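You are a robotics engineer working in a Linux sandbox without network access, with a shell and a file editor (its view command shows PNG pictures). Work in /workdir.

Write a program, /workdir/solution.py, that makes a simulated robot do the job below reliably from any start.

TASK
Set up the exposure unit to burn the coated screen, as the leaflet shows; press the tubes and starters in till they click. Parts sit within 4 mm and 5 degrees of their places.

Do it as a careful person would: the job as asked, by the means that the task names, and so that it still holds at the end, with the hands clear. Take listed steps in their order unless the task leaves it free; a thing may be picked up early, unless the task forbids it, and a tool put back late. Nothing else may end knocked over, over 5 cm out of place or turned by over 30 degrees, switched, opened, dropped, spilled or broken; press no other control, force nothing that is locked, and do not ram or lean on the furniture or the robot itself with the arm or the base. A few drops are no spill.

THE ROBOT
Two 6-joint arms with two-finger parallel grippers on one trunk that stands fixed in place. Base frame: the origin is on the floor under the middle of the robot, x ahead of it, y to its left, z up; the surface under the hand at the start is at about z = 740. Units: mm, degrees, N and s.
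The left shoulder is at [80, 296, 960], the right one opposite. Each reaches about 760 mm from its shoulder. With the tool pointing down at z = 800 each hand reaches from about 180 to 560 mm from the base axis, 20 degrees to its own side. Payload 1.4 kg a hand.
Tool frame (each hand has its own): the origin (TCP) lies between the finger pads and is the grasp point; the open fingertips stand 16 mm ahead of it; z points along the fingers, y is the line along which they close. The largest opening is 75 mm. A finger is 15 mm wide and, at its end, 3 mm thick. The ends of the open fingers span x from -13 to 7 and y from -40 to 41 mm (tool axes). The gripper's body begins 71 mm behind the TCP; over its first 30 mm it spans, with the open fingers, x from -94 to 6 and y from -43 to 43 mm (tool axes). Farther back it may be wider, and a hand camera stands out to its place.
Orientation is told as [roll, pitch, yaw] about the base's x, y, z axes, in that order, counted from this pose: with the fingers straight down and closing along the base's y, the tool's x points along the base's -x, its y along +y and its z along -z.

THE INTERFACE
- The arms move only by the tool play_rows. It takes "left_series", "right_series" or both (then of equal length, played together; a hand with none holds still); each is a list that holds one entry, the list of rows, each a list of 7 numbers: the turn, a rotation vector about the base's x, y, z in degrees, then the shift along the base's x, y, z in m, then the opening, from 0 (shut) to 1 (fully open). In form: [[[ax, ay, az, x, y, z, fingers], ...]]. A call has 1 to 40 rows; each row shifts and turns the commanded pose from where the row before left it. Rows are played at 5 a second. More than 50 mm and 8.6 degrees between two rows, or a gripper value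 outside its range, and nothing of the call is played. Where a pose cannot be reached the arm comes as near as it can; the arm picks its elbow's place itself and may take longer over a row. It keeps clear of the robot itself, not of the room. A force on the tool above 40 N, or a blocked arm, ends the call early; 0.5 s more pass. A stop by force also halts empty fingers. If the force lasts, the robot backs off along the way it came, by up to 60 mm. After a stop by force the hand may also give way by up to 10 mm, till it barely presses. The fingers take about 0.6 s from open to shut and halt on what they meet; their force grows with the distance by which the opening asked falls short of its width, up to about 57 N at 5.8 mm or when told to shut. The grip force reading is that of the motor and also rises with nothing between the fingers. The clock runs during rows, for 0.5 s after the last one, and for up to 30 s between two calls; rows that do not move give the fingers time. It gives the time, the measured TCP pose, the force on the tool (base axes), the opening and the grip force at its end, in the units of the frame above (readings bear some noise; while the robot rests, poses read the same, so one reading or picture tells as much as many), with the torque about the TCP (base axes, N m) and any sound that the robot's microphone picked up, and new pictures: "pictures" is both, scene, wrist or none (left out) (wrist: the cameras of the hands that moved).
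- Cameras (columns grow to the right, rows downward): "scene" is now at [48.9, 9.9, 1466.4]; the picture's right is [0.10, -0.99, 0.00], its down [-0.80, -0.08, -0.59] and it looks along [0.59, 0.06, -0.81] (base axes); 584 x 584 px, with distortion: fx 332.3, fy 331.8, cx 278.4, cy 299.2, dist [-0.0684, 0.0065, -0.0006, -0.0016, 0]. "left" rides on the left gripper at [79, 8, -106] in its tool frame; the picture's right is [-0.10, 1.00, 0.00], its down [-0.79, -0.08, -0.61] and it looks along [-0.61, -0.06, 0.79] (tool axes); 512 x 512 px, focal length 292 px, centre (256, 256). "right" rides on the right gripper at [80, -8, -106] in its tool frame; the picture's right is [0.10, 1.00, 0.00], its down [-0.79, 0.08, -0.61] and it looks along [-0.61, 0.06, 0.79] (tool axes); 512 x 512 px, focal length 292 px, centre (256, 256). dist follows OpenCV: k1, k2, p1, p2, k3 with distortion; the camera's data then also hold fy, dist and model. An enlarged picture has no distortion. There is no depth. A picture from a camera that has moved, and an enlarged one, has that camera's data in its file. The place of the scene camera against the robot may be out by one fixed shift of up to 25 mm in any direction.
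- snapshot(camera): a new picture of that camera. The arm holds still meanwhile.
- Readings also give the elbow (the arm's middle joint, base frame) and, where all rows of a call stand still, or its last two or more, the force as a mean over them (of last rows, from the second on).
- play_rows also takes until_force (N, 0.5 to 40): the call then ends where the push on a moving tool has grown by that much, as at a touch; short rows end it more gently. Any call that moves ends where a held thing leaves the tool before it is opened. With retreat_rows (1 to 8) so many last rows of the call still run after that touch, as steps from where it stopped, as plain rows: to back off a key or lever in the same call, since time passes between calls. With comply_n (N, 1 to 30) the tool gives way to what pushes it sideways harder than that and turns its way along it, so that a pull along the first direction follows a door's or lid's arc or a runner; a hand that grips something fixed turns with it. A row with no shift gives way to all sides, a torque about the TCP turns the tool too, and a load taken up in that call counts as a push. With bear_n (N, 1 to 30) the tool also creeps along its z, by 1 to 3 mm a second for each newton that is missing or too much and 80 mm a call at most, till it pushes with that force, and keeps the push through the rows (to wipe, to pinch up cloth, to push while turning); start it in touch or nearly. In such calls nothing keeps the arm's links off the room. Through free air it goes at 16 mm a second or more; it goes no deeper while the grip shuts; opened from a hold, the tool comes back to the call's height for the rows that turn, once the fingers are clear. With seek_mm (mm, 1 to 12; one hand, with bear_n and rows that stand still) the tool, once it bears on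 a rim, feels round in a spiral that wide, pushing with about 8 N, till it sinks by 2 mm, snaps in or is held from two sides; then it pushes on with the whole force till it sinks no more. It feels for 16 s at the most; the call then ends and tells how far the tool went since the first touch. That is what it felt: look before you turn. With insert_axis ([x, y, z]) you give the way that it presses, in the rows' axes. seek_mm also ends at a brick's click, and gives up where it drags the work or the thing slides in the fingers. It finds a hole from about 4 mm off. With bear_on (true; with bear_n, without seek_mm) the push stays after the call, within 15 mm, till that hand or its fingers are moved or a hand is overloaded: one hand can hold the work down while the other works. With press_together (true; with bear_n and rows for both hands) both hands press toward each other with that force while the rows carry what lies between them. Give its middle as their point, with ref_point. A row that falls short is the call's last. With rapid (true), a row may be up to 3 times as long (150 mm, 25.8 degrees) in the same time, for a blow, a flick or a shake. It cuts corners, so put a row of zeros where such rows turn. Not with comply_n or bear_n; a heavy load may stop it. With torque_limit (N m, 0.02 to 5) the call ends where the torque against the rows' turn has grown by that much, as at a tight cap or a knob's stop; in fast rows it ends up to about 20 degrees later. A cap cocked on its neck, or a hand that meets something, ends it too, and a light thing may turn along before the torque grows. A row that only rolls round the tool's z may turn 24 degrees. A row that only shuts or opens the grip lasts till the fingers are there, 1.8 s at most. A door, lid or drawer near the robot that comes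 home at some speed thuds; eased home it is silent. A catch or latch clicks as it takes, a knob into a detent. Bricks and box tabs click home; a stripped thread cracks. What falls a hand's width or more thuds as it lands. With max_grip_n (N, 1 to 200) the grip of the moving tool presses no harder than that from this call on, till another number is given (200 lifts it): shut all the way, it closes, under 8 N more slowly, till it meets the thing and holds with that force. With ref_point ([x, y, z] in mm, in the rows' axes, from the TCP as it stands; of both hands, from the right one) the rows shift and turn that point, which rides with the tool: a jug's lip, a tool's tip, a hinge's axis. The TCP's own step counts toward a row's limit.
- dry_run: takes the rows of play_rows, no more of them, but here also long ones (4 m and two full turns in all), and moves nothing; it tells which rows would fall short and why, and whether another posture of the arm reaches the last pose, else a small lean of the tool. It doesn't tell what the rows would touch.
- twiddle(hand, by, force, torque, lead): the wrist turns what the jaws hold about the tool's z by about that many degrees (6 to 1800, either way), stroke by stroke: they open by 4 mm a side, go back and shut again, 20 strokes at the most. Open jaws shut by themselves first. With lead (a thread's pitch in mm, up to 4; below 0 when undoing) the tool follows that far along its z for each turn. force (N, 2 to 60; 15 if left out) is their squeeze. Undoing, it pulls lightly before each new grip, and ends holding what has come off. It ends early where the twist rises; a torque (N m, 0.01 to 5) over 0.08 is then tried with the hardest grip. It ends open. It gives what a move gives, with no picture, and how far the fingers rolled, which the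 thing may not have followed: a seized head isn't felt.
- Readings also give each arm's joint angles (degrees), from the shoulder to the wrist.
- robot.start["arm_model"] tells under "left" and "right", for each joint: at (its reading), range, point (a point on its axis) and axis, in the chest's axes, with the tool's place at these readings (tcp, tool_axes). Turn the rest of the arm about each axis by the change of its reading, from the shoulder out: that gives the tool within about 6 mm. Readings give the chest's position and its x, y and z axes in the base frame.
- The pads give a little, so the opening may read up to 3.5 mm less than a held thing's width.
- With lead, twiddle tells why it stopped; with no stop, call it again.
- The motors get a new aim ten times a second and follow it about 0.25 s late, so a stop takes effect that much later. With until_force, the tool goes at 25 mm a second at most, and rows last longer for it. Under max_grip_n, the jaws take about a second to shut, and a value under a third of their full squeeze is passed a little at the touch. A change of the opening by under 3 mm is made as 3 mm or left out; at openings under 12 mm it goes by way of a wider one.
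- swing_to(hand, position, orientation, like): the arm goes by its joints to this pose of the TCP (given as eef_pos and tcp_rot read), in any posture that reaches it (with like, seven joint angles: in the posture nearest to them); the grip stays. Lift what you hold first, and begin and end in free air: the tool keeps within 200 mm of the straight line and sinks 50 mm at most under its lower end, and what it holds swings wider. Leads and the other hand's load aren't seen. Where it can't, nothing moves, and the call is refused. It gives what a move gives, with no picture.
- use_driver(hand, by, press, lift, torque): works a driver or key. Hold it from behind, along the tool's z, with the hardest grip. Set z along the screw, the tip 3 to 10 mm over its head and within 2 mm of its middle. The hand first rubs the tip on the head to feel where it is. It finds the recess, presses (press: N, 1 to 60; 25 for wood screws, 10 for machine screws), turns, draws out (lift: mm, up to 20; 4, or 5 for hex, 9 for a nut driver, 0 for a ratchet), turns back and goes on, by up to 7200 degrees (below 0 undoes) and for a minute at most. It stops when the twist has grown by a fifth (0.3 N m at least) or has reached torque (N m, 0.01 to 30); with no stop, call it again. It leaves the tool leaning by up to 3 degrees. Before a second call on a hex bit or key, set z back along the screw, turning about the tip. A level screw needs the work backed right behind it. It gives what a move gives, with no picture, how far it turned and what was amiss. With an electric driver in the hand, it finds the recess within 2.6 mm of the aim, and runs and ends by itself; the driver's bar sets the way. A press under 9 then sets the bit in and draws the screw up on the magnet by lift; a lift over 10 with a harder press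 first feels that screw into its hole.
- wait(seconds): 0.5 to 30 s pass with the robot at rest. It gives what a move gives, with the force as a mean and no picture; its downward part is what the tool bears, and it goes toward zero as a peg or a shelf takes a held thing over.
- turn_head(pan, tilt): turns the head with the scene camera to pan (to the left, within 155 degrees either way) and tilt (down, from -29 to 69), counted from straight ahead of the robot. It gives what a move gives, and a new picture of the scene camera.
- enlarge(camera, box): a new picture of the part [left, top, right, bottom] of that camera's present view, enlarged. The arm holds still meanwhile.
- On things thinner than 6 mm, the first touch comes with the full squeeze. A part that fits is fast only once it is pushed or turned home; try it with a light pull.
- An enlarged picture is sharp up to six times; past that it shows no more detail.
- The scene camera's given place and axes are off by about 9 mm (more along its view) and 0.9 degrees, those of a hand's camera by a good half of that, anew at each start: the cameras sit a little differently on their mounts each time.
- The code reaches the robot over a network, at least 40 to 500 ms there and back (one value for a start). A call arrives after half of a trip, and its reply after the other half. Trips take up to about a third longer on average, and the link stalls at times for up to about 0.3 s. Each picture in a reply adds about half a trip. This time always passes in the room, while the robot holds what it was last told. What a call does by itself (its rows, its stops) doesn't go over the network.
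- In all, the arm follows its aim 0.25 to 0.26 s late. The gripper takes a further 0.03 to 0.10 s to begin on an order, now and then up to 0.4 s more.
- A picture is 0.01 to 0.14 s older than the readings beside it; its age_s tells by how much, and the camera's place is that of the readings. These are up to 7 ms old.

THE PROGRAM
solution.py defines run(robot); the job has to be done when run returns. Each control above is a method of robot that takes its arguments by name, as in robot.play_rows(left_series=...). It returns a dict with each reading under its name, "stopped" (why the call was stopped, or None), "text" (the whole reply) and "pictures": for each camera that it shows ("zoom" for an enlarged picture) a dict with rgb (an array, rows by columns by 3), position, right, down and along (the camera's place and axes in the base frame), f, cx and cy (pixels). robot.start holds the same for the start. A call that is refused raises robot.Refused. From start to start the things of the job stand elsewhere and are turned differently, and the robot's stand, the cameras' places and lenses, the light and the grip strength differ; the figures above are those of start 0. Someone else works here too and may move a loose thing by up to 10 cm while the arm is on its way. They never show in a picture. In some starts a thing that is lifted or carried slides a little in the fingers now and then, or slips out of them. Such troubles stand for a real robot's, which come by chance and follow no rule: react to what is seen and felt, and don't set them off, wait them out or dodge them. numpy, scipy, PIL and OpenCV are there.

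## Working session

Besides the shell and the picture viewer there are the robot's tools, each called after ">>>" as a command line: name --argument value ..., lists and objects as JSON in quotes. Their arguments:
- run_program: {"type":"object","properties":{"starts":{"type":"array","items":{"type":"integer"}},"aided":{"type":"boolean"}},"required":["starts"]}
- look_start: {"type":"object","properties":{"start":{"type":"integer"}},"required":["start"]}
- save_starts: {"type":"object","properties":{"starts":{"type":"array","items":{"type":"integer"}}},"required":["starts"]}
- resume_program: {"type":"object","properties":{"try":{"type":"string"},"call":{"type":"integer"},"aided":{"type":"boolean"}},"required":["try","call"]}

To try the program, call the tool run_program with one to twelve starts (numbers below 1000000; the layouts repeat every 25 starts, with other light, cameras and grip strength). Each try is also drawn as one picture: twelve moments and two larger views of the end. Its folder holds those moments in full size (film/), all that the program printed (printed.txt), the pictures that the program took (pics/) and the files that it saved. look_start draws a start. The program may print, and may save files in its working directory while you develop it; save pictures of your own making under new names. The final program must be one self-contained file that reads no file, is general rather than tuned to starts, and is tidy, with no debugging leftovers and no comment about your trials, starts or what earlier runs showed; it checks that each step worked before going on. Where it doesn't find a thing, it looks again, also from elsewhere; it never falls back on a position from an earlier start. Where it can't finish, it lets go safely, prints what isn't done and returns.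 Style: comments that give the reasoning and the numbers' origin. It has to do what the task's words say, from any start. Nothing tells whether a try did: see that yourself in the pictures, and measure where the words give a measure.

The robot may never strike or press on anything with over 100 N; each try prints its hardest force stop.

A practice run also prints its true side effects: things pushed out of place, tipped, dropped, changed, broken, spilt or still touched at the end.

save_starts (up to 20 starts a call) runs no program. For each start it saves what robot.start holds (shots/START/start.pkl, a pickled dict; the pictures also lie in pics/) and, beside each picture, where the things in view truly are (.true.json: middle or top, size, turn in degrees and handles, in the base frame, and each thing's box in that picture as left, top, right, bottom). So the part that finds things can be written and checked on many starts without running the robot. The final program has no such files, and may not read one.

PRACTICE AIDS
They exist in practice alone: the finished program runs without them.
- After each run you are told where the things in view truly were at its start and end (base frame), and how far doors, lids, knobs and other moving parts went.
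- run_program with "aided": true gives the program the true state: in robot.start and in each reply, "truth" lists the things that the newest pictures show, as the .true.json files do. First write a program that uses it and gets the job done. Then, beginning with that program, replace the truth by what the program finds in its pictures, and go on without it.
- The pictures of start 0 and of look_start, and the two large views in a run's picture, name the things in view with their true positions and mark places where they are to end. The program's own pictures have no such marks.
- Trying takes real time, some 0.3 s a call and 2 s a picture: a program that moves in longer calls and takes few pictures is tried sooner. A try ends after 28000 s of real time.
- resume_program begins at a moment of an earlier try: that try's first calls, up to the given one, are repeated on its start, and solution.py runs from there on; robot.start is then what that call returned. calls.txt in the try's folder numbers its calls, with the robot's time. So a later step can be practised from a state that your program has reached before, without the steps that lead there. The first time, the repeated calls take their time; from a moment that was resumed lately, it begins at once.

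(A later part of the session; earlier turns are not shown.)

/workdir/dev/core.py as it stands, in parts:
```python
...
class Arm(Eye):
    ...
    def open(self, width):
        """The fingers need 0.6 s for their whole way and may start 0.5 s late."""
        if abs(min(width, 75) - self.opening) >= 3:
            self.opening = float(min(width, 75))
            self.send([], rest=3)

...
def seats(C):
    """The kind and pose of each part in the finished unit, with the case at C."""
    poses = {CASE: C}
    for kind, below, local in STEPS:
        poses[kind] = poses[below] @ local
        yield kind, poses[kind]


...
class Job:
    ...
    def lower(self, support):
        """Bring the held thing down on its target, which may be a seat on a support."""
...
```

```bash
cd /workdir && cat src/20_model.py src/30_shapes.py src/35_kinds.py
```

```text
# ------------------------------------------------------------------------------------------------
# Models: things are built of convex solids, each of one material.
# ------------------------------------------------------------------------------------------------

# A material's usual colour in the pictures, the spread of its log brightness and how widely its hue
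# varies (1 for paint, more for metal that mirrors what is around it). Only the differences across
# an edge are ever used, so the light and a camera's colour cast drop out. What lies behind a model
# is taken for the first one, the wood of the table. Anything may lie behind a finger, so it is
# given that same colour, which expects no particular step.
MATERIALS = {
    'wood': ((150, 122, 78), .35, 1), 'blue': ((62, 95, 122), .4, 1), 'black': ((42, 42, 42), .35, 1),
    'hole': ((20, 18, 16), .3, 1), 'white': ((185, 182, 170), .3, 1), 'floor': ((135, 132, 128), .45, 1),
    'yellow': ((205, 165, 35), .3, 1), 'purple': ((78, 55, 125), .35, 1), 'orange': ((190, 95, 38), .3, 1),
    'green': ((45, 115, 62), .3, 1), 'lamp': ((185, 178, 195), .3, 1), 'film': ((175, 175, 178), .3, 1),
    'beech': ((160, 125, 75), .35, 1), 'steel': ((85, 85, 85), .6, 1), 'mirror': ((82, 72, 55), .5, 3),
    'cap': ((130, 118, 95), .6, 4), 'chrome': ((130, 135, 125), .7, 1),
    'cradle': ((105, 75, 45), .35, 1), 'finger': ((150, 122, 78), .4, 1),
    'board': ((160, 130, 80), .35, 1), 'room': ((110, 110, 105), 1, 6),
    'hand': ((48, 47, 46), .4, 1), 'clear': ((0, 0, 0), 1, 1)}
MATERIAL = {name: i for i, name in enumerate(MATERIALS)}


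def block(x0, x1, y0, y1, z0, z1):
    return np.array([(x, y, z) for x in (x0, x1) for y in (y0, y1) for z in (z0, z1)], float)


def prism(axis, start, end, section):
    """A section of (across, z) points, drawn out along 'x' or 'y'."""
    return np.array([(a, u, z) if axis == 'x' else (u, a, z) for a in (start, end) for u, z in section], float)


def lathe(profile, x=0, y=0, sides=24):
    """A profile of (radius, z) points, spun about an upright axis through x, y."""
    a = np.arange(sides) * 2 * np.pi / sides
    return np.vstack([np.c_[x + r * np.cos(a), y + r * np.sin(a), np.full(sides, z)] for r, z in profile])


def placed(solids, T):
    return [(apply(T, points), *rest) for points, *rest in solids]


def mirrored(solids, *axes):
    """The solids together with their mirror images along the given axes."""
    for axis in axes:
        solids = solids + [(points * (1 - 2 * axis), *rest) for points, *rest in solids]
    return solids


class Model:
    """Solids are (corner points, material) or (corner points, material, radius of the edges).

    'clear' solids are in the way but not seen; 'hand' solids hide things but are not looked for.
    """

    def __init__(self, solids):
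        self.source, self.solids, edges, normals, rounding = solids, [], [], [], []
        for points, material, *radius in solids:
            hull = ConvexHull(points)
            planes = hull.equations
            same = np.abs(planes[:, None] - planes[None]).max(2) < 1e-4
            self.solids.append((planes[np.unique(same.argmax(1))], MATERIAL[material], points))
            for i, (face, neighbours) in enumerate(zip(hull.simplices, hull.neighbors)):
                for k, j in enumerate(neighbours):
                    if i < j and not same[i, j] and material not in ('clear', 'hand'):
                        edges.append(points[np.delete(face, k)])
                        normals.append(planes[[i, j], :3])
                        rounding.append(sum(radius))
        self.edges, self.normals, self.rounding = np.array(edges), np.array(normals), np.array(rounding)
        self.boxes = np.array([(points.min(0), points.max(0)) for *_, points in self.solids])
        self.centres, self.radii = self.boxes.mean(1), norm(self.boxes[:, 1] - self.boxes[:, 0], axis=1) / 2
        self.opaque = np.array([material != MATERIAL['clear'] for _, material, _ in self.solids])
        points = np.vstack([points for *_, points in self.solids])
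        self.corners = points[ConvexHull(points).vertices]
        self.middle, self.radius = self.centres.mean(0), norm(np.ptp(points, axis=0)) / 2


def cast(bodies, rays):
    """Depth, body, material and normal where unit rays from the origin first meet the (model, pose) bodies."""
    depth, body = np.full(len(rays), np.inf), np.full(len(rays), -1)
    material, normal = np.zeros(len(rays), int), np.zeros((len(rays), 3))
    for number, (model, T) in enumerate(bodies):
        R = T[:3, :3]
        origin, directions = -R.T @ T[:3, 3], rays @ R
        centres = model.centres - origin
        near = (centres ** 2).sum(1)[:, None] - (centres @ directions.T) ** 2 < model.radii[:, None] ** 2
        for k in np.flatnonzero(near.any(1) & model.opaque):
            planes, stuff, _ = model.solids[k]
            i = np.flatnonzero(near[k])
            slope = directions[i] @ planes[:, :3].T
            t = -(planes[:, :3] @ origin + planes[:, 3]) / np.where(np.abs(slope) < 1e-9, 1e-9, slope)
            entries = np.where(slope <= -1e-9, t, -np.inf)
            entry = entries.max(1)
            hit = (entry < np.where(slope > -1e-9, t, np.inf).min(1)) & (entry > 0) & (entry < depth[i])
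            i = i[hit]
            depth[i], body[i], material[i] = entry[hit], number, stuff
            normal[i] = planes[entries.argmax(1)[hit], :3] @ R.T
    return depth, body, material, normal
# ------------------------------------------------------------------------------------------------
# The things of the job, with sizes measured in close pictures. Flat things have their origin in
# the middle of the underside and their back toward +y; round ones have it in their centre and
# their axis along z.
# ------------------------------------------------------------------------------------------------

TABLE = 740.
ROWS = (-45, 0, 45)  # y of the lamps in the case
TUBE_X, SOCKET_X = -24, 78


def corner_guides(x, y, length, thickness, bottom, top):
    """Four black angles around a rectangle of half sizes x and y, with a lead-in of 2 mm."""
    def section(inner):
        outer = inner + thickness
        return [(outer, bottom), (inner, bottom), (inner, top - 2), (inner + 2, top), (outer, top)]
    return mirrored([(prism('x', x + thickness - length, x + thickness, section(y)), 'black'),
                     (prism('y', y + thickness - length, y + thickness, section(x)), 'black')], X, Y)


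def case_solids():
    solids = [(block(-102, 102, -78, 78, 0, 8), 'floor'), (block(-30, 30, -88, -80, 56, 56.2), 'yellow')]
    solids += mirrored([(block(-114, 114, 78, 90, 0, 56), 'blue', 1.2)], Y)
    solids += mirrored([(block(102, 114, -78, 78, 0, 56), 'blue', 1.2)], X)
    solids += corner_guides(109, 85, 30, 5, 56, 65)
    clip = mirrored([(prism('x', 54, 62, [(11.2, 8), (8.2, 8), (8.2, 28.1), (10.7, 30), (11.2, 30)]), 'white')], Y)
    clip += [(block(54, 62, -8.2, 8.2, 8, 20), 'white'),
             (prism('y', -11, 11, [(69.5, 8), (75.5, 8), (75.5, 37.3), (71.5, 37.3), (69.5, 35.3)]), 'white')]
    socket = [(lathe([(15, 8), (15, 21)]), 'black'), (lathe([(11, 21), (11, 21.05)]), 'hole')]
    for y in ROWS:
        solids += placed(mirrored(clip, X), shift(TUBE_X, y)) + placed(socket, shift(SOCKET_X, y))
    return solids


def glass_solids():
    tab_and_pin = [(block(83, 104.5, -4.8, 4.8, 4, 29.6), 'black', 1.5),
                   (lathe([(3, 4), (3, 18.5), (1.5, 20)], 35, 68, 16), 'mirror')]
    return ([(block(-103, 103, -79, 79, 0, 4), 'clear')] + mirrored([(block(-108, 108, 79, 84, 0, 4), 'black')], Y)
            + mirrored([(block(103, 108, -79, 79, 0, 4), 'black')] + tab_and_pin, X)
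            + placed(corner_guides(75.9, 55.9, 16, 4, 4, 14), shift(y=-2)))


def film_solids():
    return ([(block(-60, 60, -63, 49, 0, .6), 'film'), (block(-55, 55, 49, 63, 0, 12.6), 'orange'),
             (lathe([(11.25, .6), (11.25, .65)], 0, 2), 'black')]
            + mirrored([(lathe([(3.7, 12.6), (3.7, 12.65)], 35, 56, 16), 'hole')], X))


def screen_solids():
    return ([(block(-59, 59, -39, 39, 0, 1.4), 'purple')] + mirrored([(block(-75, 75, 39, 55, 0, 20), 'beech', 1)], Y)
            + mirrored([(block(59, 75, -39, 39, 0, 20), 'beech', 1)], X))


def pad_solids():
    foam = np.r_[block(-55.7, 55.7, -35.7, 35.7, 0, 0), block(-57.5, 57.5, -37.5, 37.5, 2, 20.3)]
    peg = [(lathe([(4, 24.8), (4, 37.5), (2.5, 39)], 37, 0, 16), 'mirror')]
    return [(foam, 'black'), (block(-57.5, 57.5, -37.5, 37.5, 20.3, 24.8), 'beech', .4),
            (block(-6, 6, -24.8, 24.8, 24.8, 46.8), 'beech', 1.6)] + mirrored(peg, X)


def weight_solids():
    bore = [(lathe([(4.7, 18), (4.7, 18.06)], sides=16), 'hole')]
    return [(lathe([(18, -18), (18, 18)], sides=32), 'mirror')] + mirrored(bore, Z)


def starter_solids():
    return [(lathe([(8.8, -18), (10.5, -16.6), (10.5, 6)]), 'white'), (lathe([(10.5, 6), (10.5, 12)]), 'green'),
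            (lathe([(10.5, 12), (10.5, 17.3), (9.1, 18)]), 'white')]


def tube_solids():
    return [(lathe([(7.72, -59.3), (7.72, 59.3)]), 'lamp')] + mirrored([(lathe([(7.9, 59.3), (7.9, 68)]), 'cap')], Z)


def board_solids():
    return [(block(-150, 150, -170, 170, 0, 9), 'board')]


def lamp_board_solids():
    cradle = [(block(-4, 4, -12, 12, 9, 13), 'cradle')] + mirrored([(block(-4, 4, 9, 12, 13, 21), 'cradle')], Y)
    return board_solids() + [solid for x in (-115, -11) for y in (-142, -94, -46) for solid in placed(cradle, shift(x, y))]


def leaflet_solids():
    """The foot of the leaflet, which leans back, and the room that it takes up with its stand."""
    return [(prism('x', -215, 215, [(0, 0), (3, 0), (23, 100), (20, 100)]), 'white'),
            (prism('x', -215, 215, [(20, 100), (23, 100), (63, 300), (60, 300)]), 'hand'),
            (block(-220, 220, -5, 150, 0, 300), 'clear')]


# A finger as (z, x of its slanting back edge, thickness) in the tool's frame; its straight edge is at x = 6.5.
FINGER = np.array([(16, -7, 2.7), (8, -14, 4.3), (-2, -23, 5.9), (-14, -38, 8.7), (-28, -58, 14.8),
                   (-42, -78, 23), (-55, -97, 31), (-71, -97, 31)])
TIP = FINGER[0, 0]


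@functools.cache
def fingertips(width):
    """The outline of the fingers' last 44 mm as their own camera sees it."""
    rings = [[(6.5, width / 2, z), (6.5, width / 2 + thickness, z), (-7.1 - .84 * (TIP - z), width / 2 + thickness, z),
              (-7.1 - .84 * (TIP - z), width / 2 + .038 * (TIP - z), z)] for z, _, thickness in FINGER[:5]]
    model = Model(mirrored([(np.array(a + b), 'finger') for a, b in zip(rings, rings[1:])], Y))
    z, y = model.edges[..., 2], model.edges[:, :1, 1]
    joint = (z[:, 0] == z[:, 1]) & (z[:, 0] < TIP)
    inner_crease = (model.normals[..., 0] > .9).any(1) & (model.normals[..., 1] * np.sign(y) < -.9).any(1)
    keep = ~joint & ~inner_crease & (model.normals.prod(1).sum(1) < .9)
    model.edges, model.normals, model.rounding = model.edges[keep], model.normals[keep], model.rounding[keep]
    return model


@functools.cache
def hand_model(width):
    """The gripper, a little oversize, as something that hides other things."""
    rings = [block(back - 1, 7, width / 2 - .3, width / 2 + thickness + .7, z + .7, z) for z, back, thickness in FINGER]
    fingers = [(np.vstack(rings[a:b + 1]), 'hand') for a, b in ((0, 2), (2, 3), (3, 4), (4, 7))]
    return Model(mirrored(fingers, Y) + [(block(-96, 12, -48, 48, -170, -66), 'hand')])


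@functools.cache
def hand_points(width):
    """Points that stand for the gripper, its camera and the wrist, and the room that each needs."""
    points = []
    for z in (16, 12, 8, 3, -2, -8, -14, -21, -28, -42, -55):
        back, thickness = (np.interp(-z, -FINGER[:, 0], FINGER[:, k]) for k in (1, 2))
        points += [(x, side * (width / 2 + y), z) for x in np.linspace(6.5, back, min(7, int(3 - back / 7)))
                   for y in (0, thickness) for side in (1, -1)]
    points += [(x, y, z) for x in (6, -44, -94) for y in (-43, -15, 15, 43) for z in (-71, -101)]
    points += [(x, y, z) for x, z in ((89, -98), (69, -114), (105, -119), (40, -110)) for y in (-21, 0, 21)]
    room = .02 * norm(np.array(points) - (0, 0, TIP), axis=1)  # the hand may lean a degree more than is known
    return np.array(points + [(-44, 0, -120), (-44, 0, -166)], float), np.r_[room, 36, 45]
# ------------------------------------------------------------------------------------------------
# Kinds of things: how each may lie, which turns leave it as it was, and how it can be gripped.
# ------------------------------------------------------------------------------------------------

def grips(points, up, closing, width, depths, leans=range(-70, 71, 10), cost=0.):
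    """Grips as (pose of the tool on the thing, width, cost).

    The fingers close along `closing`, either way round, and may lean about that line, for there
    their pads stay flat on the thing. The tips pass a point by one of the depths; the first point
    and the first depth are the best.
    """
    found = []
    for (i, point), (j, depth), lean, y in itertools.product(enumerate(points), enumerate(depths), leans,
                                                             (closing, -closing)):
        z = rot(y * lean) @ -up
        found.append((pose(np.c_[np.cross(y, z), y, z], point + z * (depth - TIP)), width, cost + .5 * (i > 0) + .5 * j))
    return found


class Kind:
    """rests are (pose on level ground at the origin, the range of yaws that look different)."""

    def __init__(self, name, solids, rests, alike=(np.eye(4),), ways=(), entry=0., squeeze=57, clicks=False):
        self.name, self.model, self.rests, self.alike = name, Model(solids), rests, np.array(alike)
        self.entry = entry  # how far above its seat it first meets what guides it in
        self.home = 3 if clicks else max(3, entry / 4)  # how far above its seat it may seem to be when it is in
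        self.squeeze, self.clicks, self.round = squeeze, clicks, len(alike) > 2
        self.grips, self.widths, self.costs = (np.array([way[k] for way in ways]) for k in range(3))
        low, high = self.model.corners.min(0), self.model.corners.max(0)
        axes = [np.linspace(a, b, int((b - a) / 22) + 2) for a, b in zip(low, high)]
        self.filling = np.stack(np.meshgrid(*axes), -1).reshape(-1, 3)  # points all through its box
        self.core = (low + high) / 2 + np.r_[[(0, 0, 0)], .6 * (self.model.corners - (low + high) / 2)]  # and well inside it


def yawed(rests, step, tilts=(np.eye(4),)):
    """The rests, tilted in these ways and turned in steps of about so many degrees."""
    return np.concatenate([turn(Z, np.linspace(0, span, int(np.ceil(span / step)) or 1, endpoint=False))
                           @ tilt @ rest for rest, span in rests for tilt in tilts])


LEVEL, LYING, FLIPPED = np.eye(4), turn(Y, 90), turn(Y, 180)
HALF_TURN, SPINS = turn(Z, [0, 180]), turn(Z, np.arange(0, 360, 15))
AROUND = range(-130, 131, 5)  # leans from the axis of a round thing, from over its top to beyond its side

CASE = Kind('case', case_solids(), [(LEVEL, 360)],
            ways=[way for wall, across in ((108, X), (-108, X), (84, Y), (-84, Y))
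                  for way in grips([wall * across + 46 * Z], Z, across, 12, (10,))])
DECK = Model([(block(-200, 170, -470, 470, 600, 900), 'clear')]  # the robot's own stand, with the room that it keeps
             + mirrored([(lathe([(80, 900), (80, 1100)], 60, 300), 'clear')], Y))
WALL, LAUNDRY = (Model([(block(0, 1000, 0, y, TABLE, TABLE + z), 'clear')]) for y, z in ((300, 800), (-300, 65)))
LEAFLET = Kind('leaflet', leaflet_solids(), [])
BOARD, LAMP_BOARD = Kind('board', board_solids(), []), Kind('lamp board', lamp_board_solids(), [])
TUBE = Kind('tube', tube_solids(), [(shift(z=8) @ LYING, 180)], np.r_[SPINS, SPINS @ FLIPPED],
            grips([(0, 0, 0), (0, 0, -25), (0, 0, 25)], X, Y, 16, (5.5, 3.5))[::2], entry=17.3, squeeze=30, clicks=True)
STARTER = Kind('starter', starter_solids(), [(shift(z=18), 0), (shift(z=10.5) @ LYING, 360), (shift(z=18) @ FLIPPED, 0)],
               SPINS, grips([(0, 0, 8), (0, 0, 2)], Z, Y, 21, (8, 5), AROUND)[::2]
               + grips([(0, 0, 0)], X, Z, 36, (5,), (0,), cost=2), entry=9, squeeze=40, clicks=True)
GLASS = Kind('glass', glass_solids(), [(LEVEL, 360)], entry=9,
             ways=[way for x in (-93.7, 93.7) for way in grips([(x, 0, 19)], Z, X, 21.5, (12, 9))
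                   + grips([(x, 0, 19)], Z, Y, 9.6, (12, 9), cost=1)])
FILM = Kind('film', film_solids(), [(LEVEL, 360)], entry=16, squeeze=25,
            ways=grips([(x, 56, 7) for x in (0, -20, 20, -40, 40)], Z, Y, 14, (4, 1, -2)))
SCREEN = Kind('screen', screen_solids(), [(LEVEL, 180)], HALF_TURN, entry=10,
              ways=grips([(0, 47, 12), (-20, 47, 12), (20, 47, 12)], Z, Y, 16, (7, 4))
              + grips([(67, 0, 12), (67, -18, 12), (67, 18, 12)], Z, X, 16, (7, 4), cost=.5))
PAD = Kind('pad', pad_solids(), [(LEVEL, 180)], HALF_TURN, entry=18.4,
           ways=grips([(0, y, 37) for y in (0, -15, 15)], Z, X, 12, (9, 6))
           + grips([(0, 0, 37)], Z, Y, 50, (9, 6), cost=.5)
           + [way for closing in rot(np.outer(range(0, 180, 30), Z)) @ X
              for way in grips([(37, 0, 34)], Z, closing, 8, (6,), cost=4)])
WEIGHT = Kind('weight', weight_solids(), [(shift(z=18), 0), (shift(z=18) @ LYING, 180)], np.r_[SPINS, SPINS @ FLIPPED],
              grips([(0, 0, 3)], Z, Y, 36, (13, 9), range(-90, 91, 5))[::2], entry=14.2)
PARTS = {GLASS: 1, FILM: 1, SCREEN: 1, PAD: 1, TUBE: 3, STARTER: 3, WEIGHT: 2}  # large ones first

# The leaflet's steps: what goes in, on what, and where on that.
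STEPS = ([(TUBE, CASE, shift(TUBE_X, y, 28) @ LYING) for y in ROWS]
         + [(STARTER, CASE, shift(SOCKET_X, y, 30)) for y in ROWS]
         + [(GLASS, CASE, shift(z=56)), (FILM, GLASS, shift(0, 12, 4)), (SCREEN, GLASS, shift(0, -2, 4.6)),
            (PAD, SCREEN, shift(z=1.6))] + [(WEIGHT, PAD, shift(x, 0, 42.8)) for x in (-37, 37)])


def displacement(kind, A, B, axes=(1, 1, 1)):
    """How far, along these axes, the corners of a thing at A are from where they would be at B."""
    corners = kind.model.corners * (Z if kind.round else 1)  # of a round thing, only the axis
    return norm((apply(A @ kind.alike, corners) - apply(B, corners)) * axes, axis=-1).max(1).min()
```

```bash
cd /workdir && sed -n 1195,1350p runs/062_start65/log.txt | cut -c1-230; ls runs/062_start65 | head -50; cat dev/full.py; ls dev tools
```

```text
    r c554 t1047 at [ 407.1 -385.4  765.5] lag [-1.  -0.2 -7. ] [-0.2  0.5  1.2 -2.5  0.4  0.8] sp188 F [-4. -0. -0.] w 13.5
       miss [-1.5 -0.8 -0.9 -0.3 -1.3  0.3]
>> let_go . c554 17:00:57
    r c555 t1048 at [ 407.6 -385.2  765.8] lag [-1.5 -0.4 -7.3] [-0.3  0.6  1.1 -2.3  0.5  0.8] sp188 F [-0.  0.  1.] w 23.5
    r c556 t1050 at [ 405.8 -378.2  782.2] lag [ 2.   0.4 -3.8] [-0.1 -0.2  1.3 -2.7  0.4  0.7] sp176 F [ 0. -0. -0.] w 23.5
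       miss [ 1.3 -0.2  2.1 -0.3 -2.2  0.4]
    r c557 t1051 at [ 408.1 -368.7  810.7] lag [ 0.2  1.3 -3.7] [ 0.1 -0.5  1.6 -2.5  0.3  0.5] sp167 F [-0. -1. -1.] w 23.5
       miss [-0.8  0.6  1.9 -0.2 -2.   0.4]
<< let_go None
<< lower None
  look96 right film True sc [0.8] n 413 innov [ 2.1 -2.2  0.2 -0.8  0.9  0. ] moved [ 1.2 -1.2  0.1 -0.7  1.   0. ]
<< carry False
<< advance False
>> advance 0 c558 17:01:01
>> overviews c558 17:01:01
<< overviews .
>> carry Leg(right 11.1 last=True lean 30) glass c558 17:01:02
>> grip Leg(right 11.1 last=True lean 30) c558 17:01:02
    r c559 t1059 at [ 409.8 -378.8  820.7] lag [-1.3  1.5 -7.7] [ 0.3  1.4 -0.1 -0.4  0.  -0.2] sp182 F [-1. -1.  1.] w 23.5
  look97 right film True sc [0.89] n 490 innov [ 1.6 -2.4  1.  -0.1 -0.4  0.2] moved [ 0.5 -0.9  0.3 -0.  -0.2  0.1]
       displacement 1.2
    r c561 t1061 at [ 409.  -385.6  791.3] lag [-1.8 -0.7 -8.8] [-0.   1.9 -0.5 -0.2 -0.2 -0.4] sp184 F [0. 0. 2.] w 23.5
       miss [ 0.1 -1.9 -1.1 -0.2  0.2 -0.4]
  look98 right film True sc [0.88] n 557 innov [-1.  -2.   0.2  0.1  0.1 -0.2] moved [-0.2 -0.4 -0.  -0.1  0.1 -0. ]
       displacement 1.5
    r c563 t1063 at [ 408.4 -392.9  780.6] lag [-2.2  0.3 -8.8] [ 0.2  2.  -0.6 -0.1 -0.3 -0.7] sp185 F [0. 1. 2.] w 23.5
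       miss [-0.   1.3  0.1 -0.2 -0.  -0.1]
    r c564 t1064 at [ 407.1 -393.2  771.9] lag [-1.2  0.  -6.9] [ 0.1  1.5 -0.4 -0.3 -0.2 -0.7] sp184 F [-1. -1.  1.] w 23.5
       miss [ 1.1 -0.2  1.9  0.1 -0.5 -0.1]
    r c565 t1065 at [ 410.  -394.8  770.1] lag [-3.   0.1 -8. ] [ 0.1  1.6 -0.3 -0.2 -0.2 -0.6] sp185 F [3. 1. 0.] w 23.5
       miss [-1.7  0.2 -1.1  0.   0.4  0.1]
    r c566 t1066 at [ 409.  -394.5  769.2] lag [-3.8  0.  -8.2] [ 0.1  1.7 -0.3  0.  -0.2 -0.5] sp186 F [0. 0. 1.] w 23.5
       miss [-0.7 -0.1 -0.2  0.   0.3  0.1]
    r c567 t1069 at [ 408.8 -394.5  769.2] lag [-3.6  0.  -8.2] [ 0.1  1.6 -0.3 -0.  -0.1 -0.5] sp186 F [-0.  0.  1.] w 13.5
<< grip True
>> lift c567 17:01:14
    r c568 t1070 at [ 404.7 -394.6  785.4] lag [ 0.8  0.1 -2.2] [ 0.1  0.8 -0.6  0.2 -0.2 -0.4] sp186 F [ 0.  0. -1.] w 13.5
       miss [ 4.   0.3  5.8  0.  -1.   0. ]
    r c569 t1071 at [ 409.2 -394.9  802.6] lag [ 0.4  0.7 -3.5] [ 0.2  0.8 -0.2 -0.4 -0.2 -0.5] sp182 F [-4. -1. -1.] w 13.5
       miss [-0.5  0.8 -1.3  0.  -0.2  0.1]
  look99 right film True sc [0.84] n 468 innov [ 0.6  1.   0.3  0.  -0.2  0.1] moved [ 0.6  0.9  0.3  0.  -0.2  0.1]
<< lift None
>> lower glass c570 17:01:17
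    r c571 t1081 at [556.1  17.2 868.7] lag [-2.8  1.7 -8.1] [ 0.1 -2.3  6.9 -5.2  0.6 -0.3] sp6 F [-4. -2. -1.] w 13.5
  look100 right case True sc [0.51] n 624 innov [-0.3  2.   0.9  0.1  0.1  0. ] moved [ 0.   0.2  0.   0.  -0.   0. ]
  look100 right glass True sc [0.67] n 698 innov [ 0.1 -0.2  0.7  0.1 -0.   0.5] moved [-0.  -0.1  0.   0.  -0.   0.4]
  look100 right film True sc [0.93] n 394 innov [ 0.2  0.8  0.   0.1  0.1 -0.1] moved [ 0.1  0.4  0.   0.   0.  -0. ]
    r c573 t1083 at [551.3  17.3 850.7] lag [-2.6  3.7  0. ] [ 0.3 -2.3  5.2 -4.3  0.5 -0.4] sp13 F [14.  4. -2.] w 13.5
       miss [ 2.1  2.6  8.1  0.2 -0.8  0.1]
  look101 right case True sc [0.51] n 601 innov [-0.7  0.5  0.3 -0.1 -0.1 -0. ] moved [-0.  0.  0.  0.  0. -0.]
  look101 right glass True sc [0.71] n 701 innov [ 0.  -0.   0.5  0.1 -0.   0.1] moved [-0.  0.  0.  0. -0.  0.]
  look101 right film True sc [0.92] n 381 innov [-0.3  1.7 -0.6  0.1 -0.   0. ] moved [-0.3  1.7 -0.6  0.1  0.   0. ]
    r c575 t1085 at [552.9  19.3 857.4] lag [-2.2  3.  -1.4] [ 0.3 -1.9  4.4 -3.8  0.2 -0.2] sp13 F [ 6.  2. -0.] w 13.5
       miss [ 0.3 -0.9 -1.5 -0.4  0.1  0. ]
       displacement 1.2 (1, 1, 0)
    r c576 t1086 at [553.7  20.  853.9] lag [-2.8  1.5 -8.5] [ 0.2 -1.5  5.1 -4.3  0.2 -0.3] sp13 F [-6. -2. -1.] w 13.5
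       miss [-0.5 -1.6 -7.1 -0.2  0.5 -0.2]
>> feel . c576 17:01:33
    r c577 t1089 at [553.1  16.8 852.1] lag [-1.7 -0.4 -8.6] [ 0.  -1.1  4.1 -3.3 -0.1 -0.1] sp10 F [-6. -2. -1.] w 13.5
    r c578 t1092 at [549.7  19.3 846.1] lag [-2.7 -0.1 -4.4] [ 0.2 -1.7  4.3 -3.3 -0.2 -0.6] sp18 F [-4. -2.  0.] w 13.5
    r c579 t1094 at [555.6  18.6 845.1] lag [-0.3 -3.3 -9.3] [-0.2 -2.3  6.7 -4.7 -0.3 -0.2] sp4 F [-11.  -3.   0.] w 13.5
    r c580 t1097 at [551.3  19.9 840.2] lag [-6.  -0.4 -5.4] [ 0.4 -1.8  4.6 -2.7 -0.6 -1.4] sp23 F [ 8.  2. -0.] w 13.5
    r c581 t1099 at [556.   17.2 830.9] lag [-1.4 -6.8 -9.1] [-0.5 -4.4 10.9 -7.  -0.4  1.3] sp2 F [-10.  -0.  -0.] w 13.5
<< feel None
>> press . c581 17:01:52
<< press True
       home film True [ 3.2  1.   1.1 -1.3 -1.9  1.7]
    r c582 t1101 at [555.3  19.6 828.5] lag [-15.9  -8.2 -34.3] [-0.  -1.6  9.9 -3.3 -0.9 -0.1] sp0 F [-2. -1.  6.] w 13.5
       miss [ 0.7 -2.5  1.4 -0.4 -0.9  0.1]
>> let_go . c582 17:01:55
    r c583 t1103 at [551.7  18.7 823.9] lag [-12.3  -7.3 -29.7] [ 0.1 -2.1  9.9 -4.  -1.5 -0.1] sp0 F [1. 1. 4.] w 23.5
    r c584 t1104 at [547.9  15.9 822.1] lag [-43.5 -20.4 -58.7] [ 0.4 -0.5 12.   1.9 -3.6  0.1] sp0 F [2. 1. 6.] w 24.0
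       miss [ 8.7 -1.5 25.8 -2.1 -4.3  0.5]
    r c585 t1106 at [548.9  11.8 824. ] lag [-43.4 -23.1 -31.8] [-0.  -3.2 11.6  5.1 -3.3  0.8] sp0 F [ 3.  4. -0.] w 24.3
       miss [ 9.3 -4.7 52.9 -1.9 -4.3  0.7]
<< let_go None
<< lower None
  look102 right case True sc [0.5] n 570 innov [ 0.2 -2.6 -1.2 -0.5  0.8 -0.1] moved [ 0.1 -0.2 -0.  -0.   0.   0. ]
  look102 right glass True sc [0.65] n 543 innov [-0.5 -1.  -0.1 -0.1  0.4 -0.5] moved [-0.2 -0.4  0.  -0.   0.1 -0.2]
  look102 right film True sc [0.84] n 343 innov [-1.1 -1.1  0.1 -0.2  0.5 -0.3] moved [-0.9 -0.9  0.1 -0.2  0.5 -0.3]
       displacement 1.5
<< carry True
<< advance True
CHECKPOINT 586
>> advance 0 c586 17:02:05
>> overviews c586 17:02:05
<< overviews .
>> carry Leg(left 1.7 last=True lean 10) glass c586 17:02:06
>> grip Leg(left 1.7 last=True lean 10) c586 17:02:06
    l c587 t1108 at [ 298.4  383.7 1201.3] lag [-1.8  2.6  1.3] [ 1.5  0.4 -0.9  0.8 -1.6 -1.2] sp67 F [0. 0. 1.] w 25.9
    r c588 t1110 at [532.6  -9.  845.1] lag [-271.6 -375.1  301.2] [-39.4 -89.4  48.7  10.6 -32.7 111.5] sp7 F [11.  4. -1.] w 24.6 right hand out of reach, approached as far as the arm can: row 4 (row 4: joint 4 at its end (1 is 
!! grip Blocked('the right arm fell short') 
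!! carry Blocked('the right arm fell short') 
!! advance Blocked('the right arm fell short') 
>> empty_hand c588 17:02:12
    l c589 t1112 at [ 297.4  383.6 1199.9] lag [-1.2  3.2  1.4] [ 1.6  0.5 -0.9  0.6 -1.6 -1.1] sp67 F [ 0.  0. -1.] w 25.9
>> let_go . c589 17:02:15
    l c590 t1113 at [ 287.7  381.3 1217.9] lag [0.2 2.7 0.2] [ 1.4  0.6 -0.7  0.4 -1.5 -1.1] sp51 F [-1. -1. -3.] w 25.9
       miss [ 2.4 -0.1  0.4  0.  -0.3 -0.2]
    l c591 t1114 at [ 301.1  386.3 1266.4] lag [-0.1  2.6 -0.7] [ 1.4  0.4 -0.4  0.3 -1.4 -0.6] sp25 F [ 0.  1. -5.] w 25.9
       miss [-22.3  -8.9 -20.   -2.7   6.9   0.2]
<< let_go None
<< empty_hand None
>> inspect case c591 17:02:18
    l c592 t1116 at [ 300.9  386.8 1266.5] lag [ 0.1  2.1 -0.8] [ 1.2  0.5 -0.6  0.5 -1.4 -0.6] sp25 F [ 0. -0.  0.] w 74.5
    r c593 t1118 at [483.9 -44.3 835.2] lag [-222.9 -339.8  311.1] [-37.9 -81.9  32.6   7.4 -30.3 108.5] sp24 F [14.  4.  1.] w 23.0 right hand out of reach, approached as far as the arm can: row 2 (row 2: joint 4 at its end (1 is
!! inspect Blocked('the right arm fell short') 
>> inspect screen c593 17:02:22
    r c594 t1119 at [472.9 -49.7 834. ] lag [-211.9 -334.4  312.3] [-37.9 -76.1  21.4  14.4 -29.8 108.2] sp42 F [12.  8. -1.] w 22.7 right hand out of reach, approached as far as the arm can: row 2 (row 2: joint 4 at its end (1 is
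!! inspect Blocked('the right arm fell short') 
>> advance 3 c594 17:02:26
>> overviews c594 17:02:26
<< overviews .
>> carry Leg(left 2.3 last=True lean 10) glass c594 17:02:26
>> grip Leg(left 2.3 last=True lean 10) c594 17:02:26
    l c595 t1121 at [ 300.9  386.7 1266.5] lag [ 0.1  2.2 -0.8] [ 1.3  0.5 -0.6  0.5 -1.4 -0.6] sp25 F [0. 0. 0.] w 26.2
    r c596 t1122 at [440.8 -67.7 829.4] lag [-179.8 -316.4  316.9] [-37.4 -68.6   6.7  20.2 -27.9 106.5] sp72 F [16.  7.  5.] w 22.4 right hand out of reach, approached as far as the arm can: row 3 (row 3: joint 4 at its end (1 is
!! grip Blocked('the right arm fell short') 
!! carry Blocked('the right arm fell short') 
!! advance Blocked('the right arm fell short') 
>> empty_hand c596 17:02:33
    l c597 t1124 at [ 300.9  386.7 1266.5] lag [-0.1  2.6 -0.7] [ 1.4  0.4 -0.4  0.3 -1.4 -0.6] sp25 F [ 0. -1.  0.] w 26.2
>> let_go . c597 17:02:37
    l c598 t1126 at [ 316.1  393.9 1311.2] lag [ 0.4  1.3 -0.4] [ 0.8 -0.2  0.6 -0.4 -1.  -0.3] sp8 F [-2. -2. -7.] w 26.2
       miss [-24.  -10.3 -26.4  -2.9   7.9  -0. ]
    l c599 t1127 at [ 355.6  407.4 1300.5] lag [ 0.6  2.6 -0.9] [ 0.9  0.5 -0.6  0.3 -1.  -0.2] sp4 F [-2.  2. -6.] w 26.2
       miss [-75.8 -28.1  11.3  -2.3   6.1   0.1]
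<< let_go None
<< empty_hand None
>> inspect case c599 17:02:42
    l c600 t1129 at [ 356.5  407.9 1299.8] lag [-0.3  2.1 -0.2] [ 0.9  0.8 -1.4  0.8 -1.  -0.1] sp5 F [-1. -0. -1.] w 74.5
    r c601 t1130 at [ 285.3 -177.3  852.1] lag [ -24.3 -206.8  294.2] [-34.  -59.3 -13.4  -2.3 -10.6  95.3] sp124 F [ 4.  2. -1.] w 23.5 right hand out of reach, approached as far as the arm can: row 4 (row 4: joint 4 at its end (
!! inspect Blocked('the right arm fell short') 
>> inspect screen c601 17:02:49
    r c602 t1136 at [ 258.2 -382.8 1145.6] lag [ 2.8 -1.3  0.7] [-0.3  0.4 -0.4 -0.3  0.5  0.7] sp89 F [-1.  2. -5.] w 23.5 heard: thud
    r c603 t1137 at [ 258.3 -382.7 1145.6] lag [ 2.7 -1.4  0.7] [-0.3  0.4 -0.4 -0.3  0.5  0.6] sp89 F [-0.  1. -0.] w 23.5
    r c604 t1138 at [ 296.3 -386.5 1192.2] lag [-35.3   2.4 -45.9] [ 0.1 -3.8 10.9  3.  -3.3  0.8] sp63 F [-2.  1. -4.] w 23.5
    l c605 t1142 at [479.5 455.2 867. ] lag [-1.1  0.3 -3.8] [-0.1  0.5  0.   0.   0.4 -0.2] sp74 F [-0.  0.  0.] w 74.5
  look103 left screen True sc [0.72, 0.72] n 619 innov [-0.5 -0.1 -0.2  0.3  0.2  0.1] moved [-0.2 -0.1 -0.1  0.1  0.1  0. ]
<< inspect None
>> review c606 17:03:05
    l c607 t1147 at [491.7  73.8 891.5] lag [-0.3  2.1  3.5] [ 0.4 -0.9  0.7 -0.4 -0.6  0. ] sp95 F [ 4. -2. -0.] w 74.5
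  look104 left film False sc [0.04, 0.04] n 521 innov [-0.6  0.1 -0.7  0.2  0.3 -0.3] moved [0. 0. 0. 0. 0. 0.]
    r c609 t1150 at [ 296.6 -387.7 1193. ] lag [-35.6   3.6 -46.7] [ 0.3 -3.8 10.9  3.2 -3.2  0.9] sp62 F [0. 0. 0.] w 74.5
    l c610 t1154 at [ 300.7  384.  1203.3] lag [-1.8  3.   0.9] [ 1.5  0.4 -0.8  0.7 -1.4 -0.7] sp64 F [1. 1. 2.] w 74.5
    r c611 t1159 at [484.2 -32.2 918.3] lag [-36.3   4.8 -49.8] [ 4.8  4.6  1.2  3.9 -6.5 -1.9] sp78 F [-8. -4. -2.] w 74.5
  look105 right film False sc [0.06, 0.06] n 510 innov [ 2.1 -0.5  0.2  0.1 -0.2 -0.7] moved [0. 0. 0. 0. 0. 0.]
    r c613 t1164 at [ 344.4 -386.  1216.4] lag [-38.4   1.3 -46. ] [-0.  -4.  10.8  4.1 -2.9  0.1] sp42 F [3. 1. 4.] w 74.5
    l c614 t1168 at [451.4  89.1 922.1] lag [-1.8  0.4 -2.1] [ 0.1  0.3 -0.2  0.6 -0.5 -0.2] sp128 F [ 0. -0.  0.] w 74.5
  look106 left glass False sc [0.04, 0.04] n 897 innov [-0.1  0.1 -0.1 -0.1 -0.1 -0.4] moved [0. 0. 0. 0. 0. 0.]
    l c616 t1174 at [ 302.8  382.1 1200.4] lag [-2.1  4.7  1.5] [ 2.1  0.2 -0.6  0.4 -1.6 -0.8] sp62 F [ 0. -1. -0.] w 74.5
    r c617 t1178 at [432.6 -44.9 936.9] lag [-36.3   2.9 -50.2] [ 5.1  5.   1.7  3.6 -6.1 -2.3] sp112 F [-0.  1.  1.] w 74.5
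  look107 right glass False sc [0.07, 0.08] n 967 innov [-2.3  0.5  0.8  0.2 -0.4  0.9] moved [0. 0. 0. 0. 0. 0.]
<< review None
>> advance 5 c618 17:03:47
>> overviews c618 17:03:47
calls.txt
ck_125.pkl
ck_152.pkl
ck_181.pkl
ck_2.pkl
ck_233.pkl
ck_320.pkl
ck_433.pkl
ck_514.pkl
ck_586.pkl
ck_807.pkl
ck_91.pkl
film
film.png
fits
log.txt
ov
pics
printed.txt
solution.py
import sys
sys.path.insert(0,'/workdir/dev')
from hooks import *
def run(robot):
    core.run(Counted(robot))
dev:
__pycache__
armdata.pkl
case_cal.pkl
cks.txt
core.py
dbg.py
drop.py
ex.py
exp.py
filmtest.py
full.py
hooks.py
kin.py
pm.py
res.py
surv.py
vis.py
w0.pkl
w1.pkl
w11.pkl
w12.pkl
w13.pkl
w14.pkl
w2.pkl
w3.pkl
w4.pkl
w5.pkl
w7.pkl
w8.pkl

tools:
arm1.py
arm2.py
arm3.py
arm4.py
b.sh
board1.py
body.py
brief.py
build.py
cal.py
cal1.py
cal2.py
ck.py
ed.py
fake.py
feas.py
film1.py
filmplan.py
find1.py
find2.py
find3.py
fing.py
g2.py
g3.py
g4.py
g5.py
grain.py
grid.py
lay.py
lay2.py
lint.py
map.py
mont.py
ok.py
plan1.py
pushes.py
reach.py
rect.py
rect2.py
refit.py
replay.py
rs.py
scores.py
show.sh
showlog.py
slides.py
snaps.py
stiff.py
top.py
w1.py
why.py
why2.py
widths.py
```

```bash
cd /workdir && cat dev/hooks.py | head -150; ls runs | tail -60 | tr '\n' ' '; cat dev/filmtest.py; cat dev/cks.txt
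```

```text
"""debug hooks: logs to log.txt, overlays to ov/, checkpoints to ck_*.pkl"""
from dbg import *
import core,os,builtins,io,traceback
LOG=open('log.txt','w',buffering=1);os.makedirs('ov',exist_ok=True)
def log(*a): builtins.print(*a,file=LOG)
DUMP=('pad','film','screen','glass');N=[0];last={};CALLS=[0];DATA=[]
class Counted:
    def __init__(s,r): s._r=r;s.start=r.start;s.Refused=r.Refused
    def __getattr__(s,n):
        f=getattr(s._r,n)
        def g(**k):
            CALLS[0]+=1;r=f(**k);last['r']=r
            if r.get('truth'): last['truth']=r['truth']
            return r
        return g
_loc=core.locate
def loc(view,model,M,cov,others=(),starts=3):
    f=_loc(view,model,M,cov,others,starts);last.setdefault('fits',[]).append((view,model,M,f,others));return f
core.locate=loc
def sd(th):
    _,S=th.belief.expect(th.pose);return np.sqrt(np.diag(S@th.belief.P@S.T))
_m=World.measure
def measure(w,eye,view,thing,*a,**k):
    last['fits']=[];before=thing.pose();r=_m(w,eye,view,thing,*a,**k)
    view,model,M,f,others=max(last['fits'],key=lambda e:e[3].score);last.setdefault('drawn',[]).append((model,f.M,others,thing.kind.name,f.score));last['view']=view
    if thing.kind.name in DUMP and r and eye.name!='scene':
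        os.makedirs('fits',exist_ok=True);ok,png=cv2.imencode('.png',view.rgb)
        ident=lambda m:next((k for k,v in SHARED.items() if v is m),None) or ('hand',float(2*m.solids[0][2][:,1].min()+.6))
        pickle.dump(dict(png=png,f=view.f,centre=view.centre,given=view.given,M=f.M,score=f.score,held=isinstance(thing.carrier,Arm),others=[(ident(m),T) for m,T in others]),open(f'fits/{N[0]+1:03d}_{thing.kind.name}.pkl','wb'))
    log(f'  look{N[0]+1}',eye.name,thing.kind.name,r,'sc',[round(float(e[3].score),2) for e in last['fits']],'n',f.count,'innov',turn6(gap(f.M,M),eye.camera()),'moved',gap(thing.pose(),before).round(1))
    return r
World.measure=measure
_look=World.look
def look(w,*a,**k):
    last['drawn']=[];r=_look(w,*a,**k);N[0]+=1;D=last['drawn']
    Image.fromarray(draw(last['view'],[d[:3] for d in D],text=f'{N[0]} '+' '.join('%s %.2f'%(d[3][:4],d[4]) for d in D))).save(f'ov/{N[0]:03d}.jpg',quality=88)
    return r
def turn6(g,T): return np.r_[T[:3,:3]@g[:3],T[:3,:3]@g[3:]].round(1)
World.look=look
_cal=World.calibrate_camera
def cal(w,arm):
    last['fits']=[];r=_cal(w,arm);log('  fingers',arm.name,round(last['fits'][0][3].score,2),w.belief.x[arm.mount]);return r
World.calibrate_camera=cal
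_note=Arm.note
def note(arm,r):
    _note(arm,r)
    if 'r' not in last: return
    snd=[l for l in r['text'].splitlines() if not l.startswith(('t:','left_','right_','chest','head','left joints','right joints','stops so far'))]
    log('   ',arm.name[0],'c%d t%.0f'%(CALLS[0],r['t']),'at',arm.reading[:3,3].round(1),'lag',gap(arm.command,arm.reading)[:3].round(1),(inverse(arm.side,arm.command)[0]-arm.angles).round(1),'sp%.0f'%inverse(arm.side,arm.reading)[1],'F',arm.force.round(0),'w',arm.width,*snd)
Arm.note=note
_push=Arm.push
def push(arm,T,f):
    try: _push(arm,T,f)
    finally: log('       push',f,'miss',gap(T,arm.pose()).round(1))
Arm.push=push
_disp=core.displacement
def disp(*a):
    r=_disp(*a);log('       displacement %.1f'%r,*a[3:]);return r
core.displacement=disp
_find=World.find
def find(w,eye,top,kind,effort):
    L=[t for t in (w.case,w.leaflet,*w.parts) if t.kind is kind and t.lost];last['fits']=[];_find(w,eye,top,kind,effort)
    if L: log('  find',eye.name,kind.name,effort,[None if t.lost else t.pose()[:3,3].round() for t in L],[round(float(e[3].score),2) for e in last['fits']])
World.find=find
_survey=World.survey
def survey(w,eye,top):
    _survey(w,eye,top);N[0]+=1;cam=inv(eye.camera(top));log('  survey picture',N[0])
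    Image.fromarray(draw(top,[(t.model,cam@t.pose(),[]) for t in w.things()])).save(f'ov/{N[0]:03d}.jpg',quality=88)
World.survey=survey
_move=Arm.move
def move(arm,T,*a,**k):
    _move(arm,T,*a,**k);log('       miss',gap(T,arm.pose()).round(1))
Arm.move=move
def traced(cls,name):
    f=getattr(cls,name)
    def g(*a,**k):
        show=lambda v:v.kind.name if isinstance(v,Thing) else v.name if isinstance(v,(Eye,Kind)) else 'Leg(%s %.1f last=%s lean %.0f)'%(v.arm.name,v.cost,v.last,angle_between((v.target@v.hold)[:3,2],-Z)) if isinstance(v,Leg) else '%.1f'%v if isinstance(v,float) else str(v) if isinstance(v,(int,str,bool,np.bool_,type(None))) else '.'
        log('>>',name,*map(show,a[1:]),'c%d'%CALLS[0],time.strftime('%H:%M:%S'))
        try: r=f(*a,**k)
        except Exception as e: log('!!',name,repr(e),'' if isinstance(e,Trouble) else traceback.format_exc());raise
        log('<<',name,show(r));return r
    setattr(cls,name,g)
for n,f in list(vars(Job).items()):
    if callable(f) and n not in('__init__','go','park','watch','attempt','work','search'): traced(Job,n)
_press=Job.press
def press(job,T):
    r=_press(job,T);th=job.leg.thing;P=th.pose();g=gap(P,T@inv(job.leg.arm.pose())@P);R=job.world.case.pose()[:3,:3].T
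    log('       home',th.kind.name,r,np.r_[R@g[:3],R@g[3:]].round(1));return r
Job.press=press
_att=Job.attempt
def attempt(job,action,*a):
    if not job.leg: checkpoint(job)
    return _att(job,action,*a)
Job.attempt=attempt
NAMES=dict(glass='plate',film='positive')
def truth(robot,kind,near):
    r=robot.snapshot(camera='scene');C=[t for t in r.get('truth',[]) if t['name'].endswith(NAMES.get(kind.name,kind.name))]
    return min(C,key=lambda t:norm(np.array(t['centre'])-near)) if C else None
def snap(robot,cam,name,w=None,point=None,size=80):
    if point is None: im=robot.snapshot(camera=cam)['pictures'][cam]['rgb']
    else: im=w.head.picture(np.array([point]),size).rgb
    N[0]+=1;Image.fromarray((255*(im/255.)**.75).astype(np.uint8)).save(f'ov/{N[0]:03d}.jpg',quality=88);log('  pic',N[0],name)
SHARED={k:v for k,v in vars(core).items() if isinstance(v,Kind)};SHARED.update({k+'.model':v.model for k,v in list(SHARED.items())})
def checkpoint(job,base=0):
    class P(pickle.Pickler):
        def persistent_id(s,o): return 'robot' if isinstance(o,Counted) else 'troubles' if o is job.troubles else next((k for k,v in SHARED.items() if v is o),None) if isinstance(o,(Kind,Model)) else None
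    P(open(f'ck_{CALLS[0]}.pkl','wb')).dump(job);log('CHECKPOINT',CALLS[0])
def restore(robot,path):
    class U(pickle.Unpickler):
        def persistent_load(s,k): return robot if k=='robot' else (Trouble,robot.Refused,np.linalg.LinAlgError) if k=='troubles' else SHARED[k]
    CALLS[0]=int(path.split('_')[-1][:-4]);return U(open(path,'rb')).load()

def resume(robot,path):
    robot=Counted(robot);job=restore(robot,path)
    try:
        if not job.seated: job.attempt(job.prepare)
        while len(job.seated)<len(STEPS): job.attempt(job.advance)
    except Trouble as t: print('Giving up',t)
    job.attempt(job.rest);print('seated',len(job.seated))
041_start36 042_start61 042_start62 043_start61 044_start61 045_start61 046_start61 046_start86 047_start100 047_start101 047_start102 047_start61 048_start15 048_start16 048_start17 048_start18 048_start19 048_start20 048_start21 048_start22 048_start23 048_start24 048_start86 049_start22 050_start22 051_start111 051_start122 051_start40 051_start41 051_start42 051_start43 051_start44 051_start45 051_start46 051_start47 051_start48 051_start49 052_start111 052_start40 054_start111 055_start111 056_start86 057_start15 058_start21 059_start111 060_start86 061_start136 061_start60 061_start65 061_start66 061_start67 061_start68 061_start69 061_start70 061_start71 061_start72 061_start73 061_start74 062_start65 062_start70 import sys;sys.path.insert(0,'/workdir/dev')
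import hooks,core,glob
from hooks import *
def pick(robot,paths):
    def d(p):
        j=restore(robot,p);return sum(norm(a.reading[:3,3]-robot.start[a.name+'_eef_pos']) for a in j.world.arms)
    p=min(paths,key=d);log('RESUME',p,d(p));return restore(robot,p)
def run(robot):
    robot=Counted(robot);job=pick(robot,open('/workdir/dev/cks.txt').read().split())
    _g=Job.grip
    def grip(job,leg):
        T=leg.thing.pose()@leg.approach
        log('GRIP',leg.grip,'at',apply(leg.hold,[TIP*Z]).round(),'lean %.0f'%angle_between(T[:3,2],-Z),'twist',gap(leg.approach,leg.hold)[5].round(),'xz',T[2,0].round(2),'P',leg.thing.pose()[:3,3].round(),heading(leg.thing.pose()[:3,0]).round())
        try: return _g(job,leg)
        finally:
            snap(robot,'right','grip');t=truth(robot,FILM,leg.thing.pose()[:3,3]);log('TRUTH',t and (t['centre'],t['yaw'],t['tilt']),'hand moved',gap(leg.arm.pose(),leg.thing.pose()@leg.approach).round(1),'w',leg.arm.width)
    Job.grip=grip
    try: job.attempt(job.advance)
    except Trouble as t: print('Giving up',t)
    print('seated',len(job.seated))
/workdir/runs/048_start15/ck_482.pkl
/workdir/runs/048_start86/ck_433.pkl
/workdir/runs/048_start19/ck_428.pkl
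/workdir/runs/048_start21/ck_407.pkl
/workdir/runs/048_start20/ck_359.pkl
/workdir/runs/052_start111/ck_445.pkl
/workdir/runs/052_start111/ck_490.pkl
```

```bash
cd /workdir && cat > tools/lags.py <<'EOF'
import re,glob,numpy as np,sys
pat=re.compile(r'^\s+([lr]) c(\d+) t\d+ at \[(.*?)\] lag \[(.*?)\] \[(.*?)\] sp(-?\d+) F \[(.*?)\] w ([\d.]+)(.*)')
rows=[];seats=[]
for f in sorted(glob.glob('runs/04[6-9]*/log.txt')+glob.glob('runs/05[12]*/log.txt')+glob.glob('runs/062*/log.txt')):
    clean={'l':True,'r':True};D={'l':[[],[]],'r':[[],[]]};held=False;ctx=[];lastsp=None;minsp=999;kind=None
    for line in open(f):
        if line.startswith('>> lift'): held=True
        if line.startswith('>> let_go'): held=False
        if line.startswith('>> lower'): minsp=999;sup=line.split()[2];sp=[]
        m=pat.match(line)
        if m:
            a=m[1]
            if 'stop' in m[9].lower() or 'blocked' in m[9].lower() or 'out of reach' in m[9]: clean[a]=False
            lag=np.array(m[4].split(),float)
            if not held and float(m[8])>70: D[a][0 if clean[a] else 1].append(lag)
            if held and 'sp' in dir(): sp.append(int(m[6]))
        if line.strip().startswith('home'):
            seats.append((min(sp[2:] or [999]),sp[2] if len(sp)>2 else -1,f.split('/')[1],line.split()[1],line.split()[2]))
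    s=f.split('/')[1]
    for a in 'lr':
        s+=' | '+a
        for d in D[a]: s+=' %s n%d'%(np.median(d,0).round(0).astype(int) if d else '-',len(d))
    print(s)
for s in sorted(seats)[:30]: print(s)
print(len(seats))
EOF
python tools/lags.py
```

```text
046_start61 | l [-1 -1  1] n156 - n0 | r [ 0  2 -1] n64 - n0
046_start86 | l [-1  1 -1] n132 - n0 | r [-1  0 -1] n27 [-1  0 -8] n49
047_start100 | l [0 0 2] n1 - n0 | r [0 1 0] n1 - n0
047_start101 | l [ 0 -1  1] n1 - n0 | r [0 0 3] n1 - n0
047_start102 | l [-2  1  1] n1 - n0 | r [0 0 2] n1 - n0
047_start61 | l [-1  0  2] n1 - n0 | r [0 3 0] n1 - n0
048_start15 | l [-1  1 -1] n19 - n0 | r [-1  1  0] n23 - n0
048_start16 | l [ 0  0 -1] n9 - n0 | r [ 0  0 -1] n13 - n0
048_start17 | l [0 0 0] n12 - n0 | r [0 0 0] n13 - n0
048_start18 | l [-1  0 -1] n11 - n0 | r [ 0 -1  1] n13 - n0
048_start19 | l [0 0 0] n11 - n0 | r [-1  1  0] n13 - n0
048_start20 | l [0 0 1] n9 - n0 | r [ 0  0 -1] n12 - n0
048_start21 | l [0 0 1] n16 - n0 | r [0 0 1] n18 - n0
048_start22 | l [-1 -1  0] n12 - n0 | r [ 0  0 -1] n20 - n0
048_start23 | l [0 1 0] n9 - n0 | r [ 0 -1 -1] n12 - n0
048_start24 | l [0 0 0] n9 - n0 | r [ 1 -1  1] n14 - n0
048_start86 | l [-2 -1 -1] n19 - n0 | r [ 0 -1 -1] n25 - n0
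049_start22 | l [ 0 -1  1] n3 - n0 | r [ 1  0 -2] n11 - n0
052_start111 | l [ 0  0 -1] n9 - n0 | r [-1  2  1] n20 - n0
052_start40 | l [ 0 -1  0] n12 - n0 | r [ 0  0 -2] n13 - n0
062_start65 | l [ 0  2 -1] n54 - n0 | r [0 1 0] n18 [-36   3 -47] n45
062_start70 | l [ 0  0 -1] n10 - n0 | r [ 1  0 -1] n18 - n0
(2, 13, '062_start65', 'film', 'True')
(8, 8, '048_start86', 'pad', 'True')
(8, 11, '046_start86', 'tube', 'True')
(11, 11, '046_start86', 'tube', 'False')
(13, 16, '048_start15', 'tube', 'True')
(20, 20, '048_start15', 'film', 'True')
(20, 20, '062_start65', 'tube', 'True')
(23, 23, '048_start18', 'tube', 'True')
(28, 28, '048_start22', 'tube', 'True')
(29, 29, '048_start86', 'weight', 'True')
(30, 30, '048_start15', 'tube', 'True')
(30, 31, '062_start65', 'starter', 'True')
(31, 31, '048_start16', 'pad', 'True')
(31, 31, '048_start17', 'tube', 'True')
(31, 31, '048_start86', 'tube', 'True')
(31, 31, '052_start40', 'tube', 'True')
(32, 32, '048_start19', 'pad', 'True')
(32, 32, '048_start21', 'pad', 'True')
(32, 32, '048_start86', 'starter', 'True')
(32, 32, '048_start86', 'tube', 'True')
(33, 33, '048_start15', 'glass', 'True')
(33, 33, '048_start21', 'tube', 'True')
(34, 35, '062_start65', 'glass', 'True')
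(35, 35, '052_start111', 'tube', 'True')
(36, 36, '048_start15', 'starter', 'True')
(37, 37, '048_start16', 'starter', 'True')
(37, 37, '048_start16', 'weight', 'True')
(37, 37, '048_start19', 'tube', 'True')
(37, 37, '048_start24', 'starter', 'True')
(37, 38, '062_start65', 'tube', 'True')
160
```

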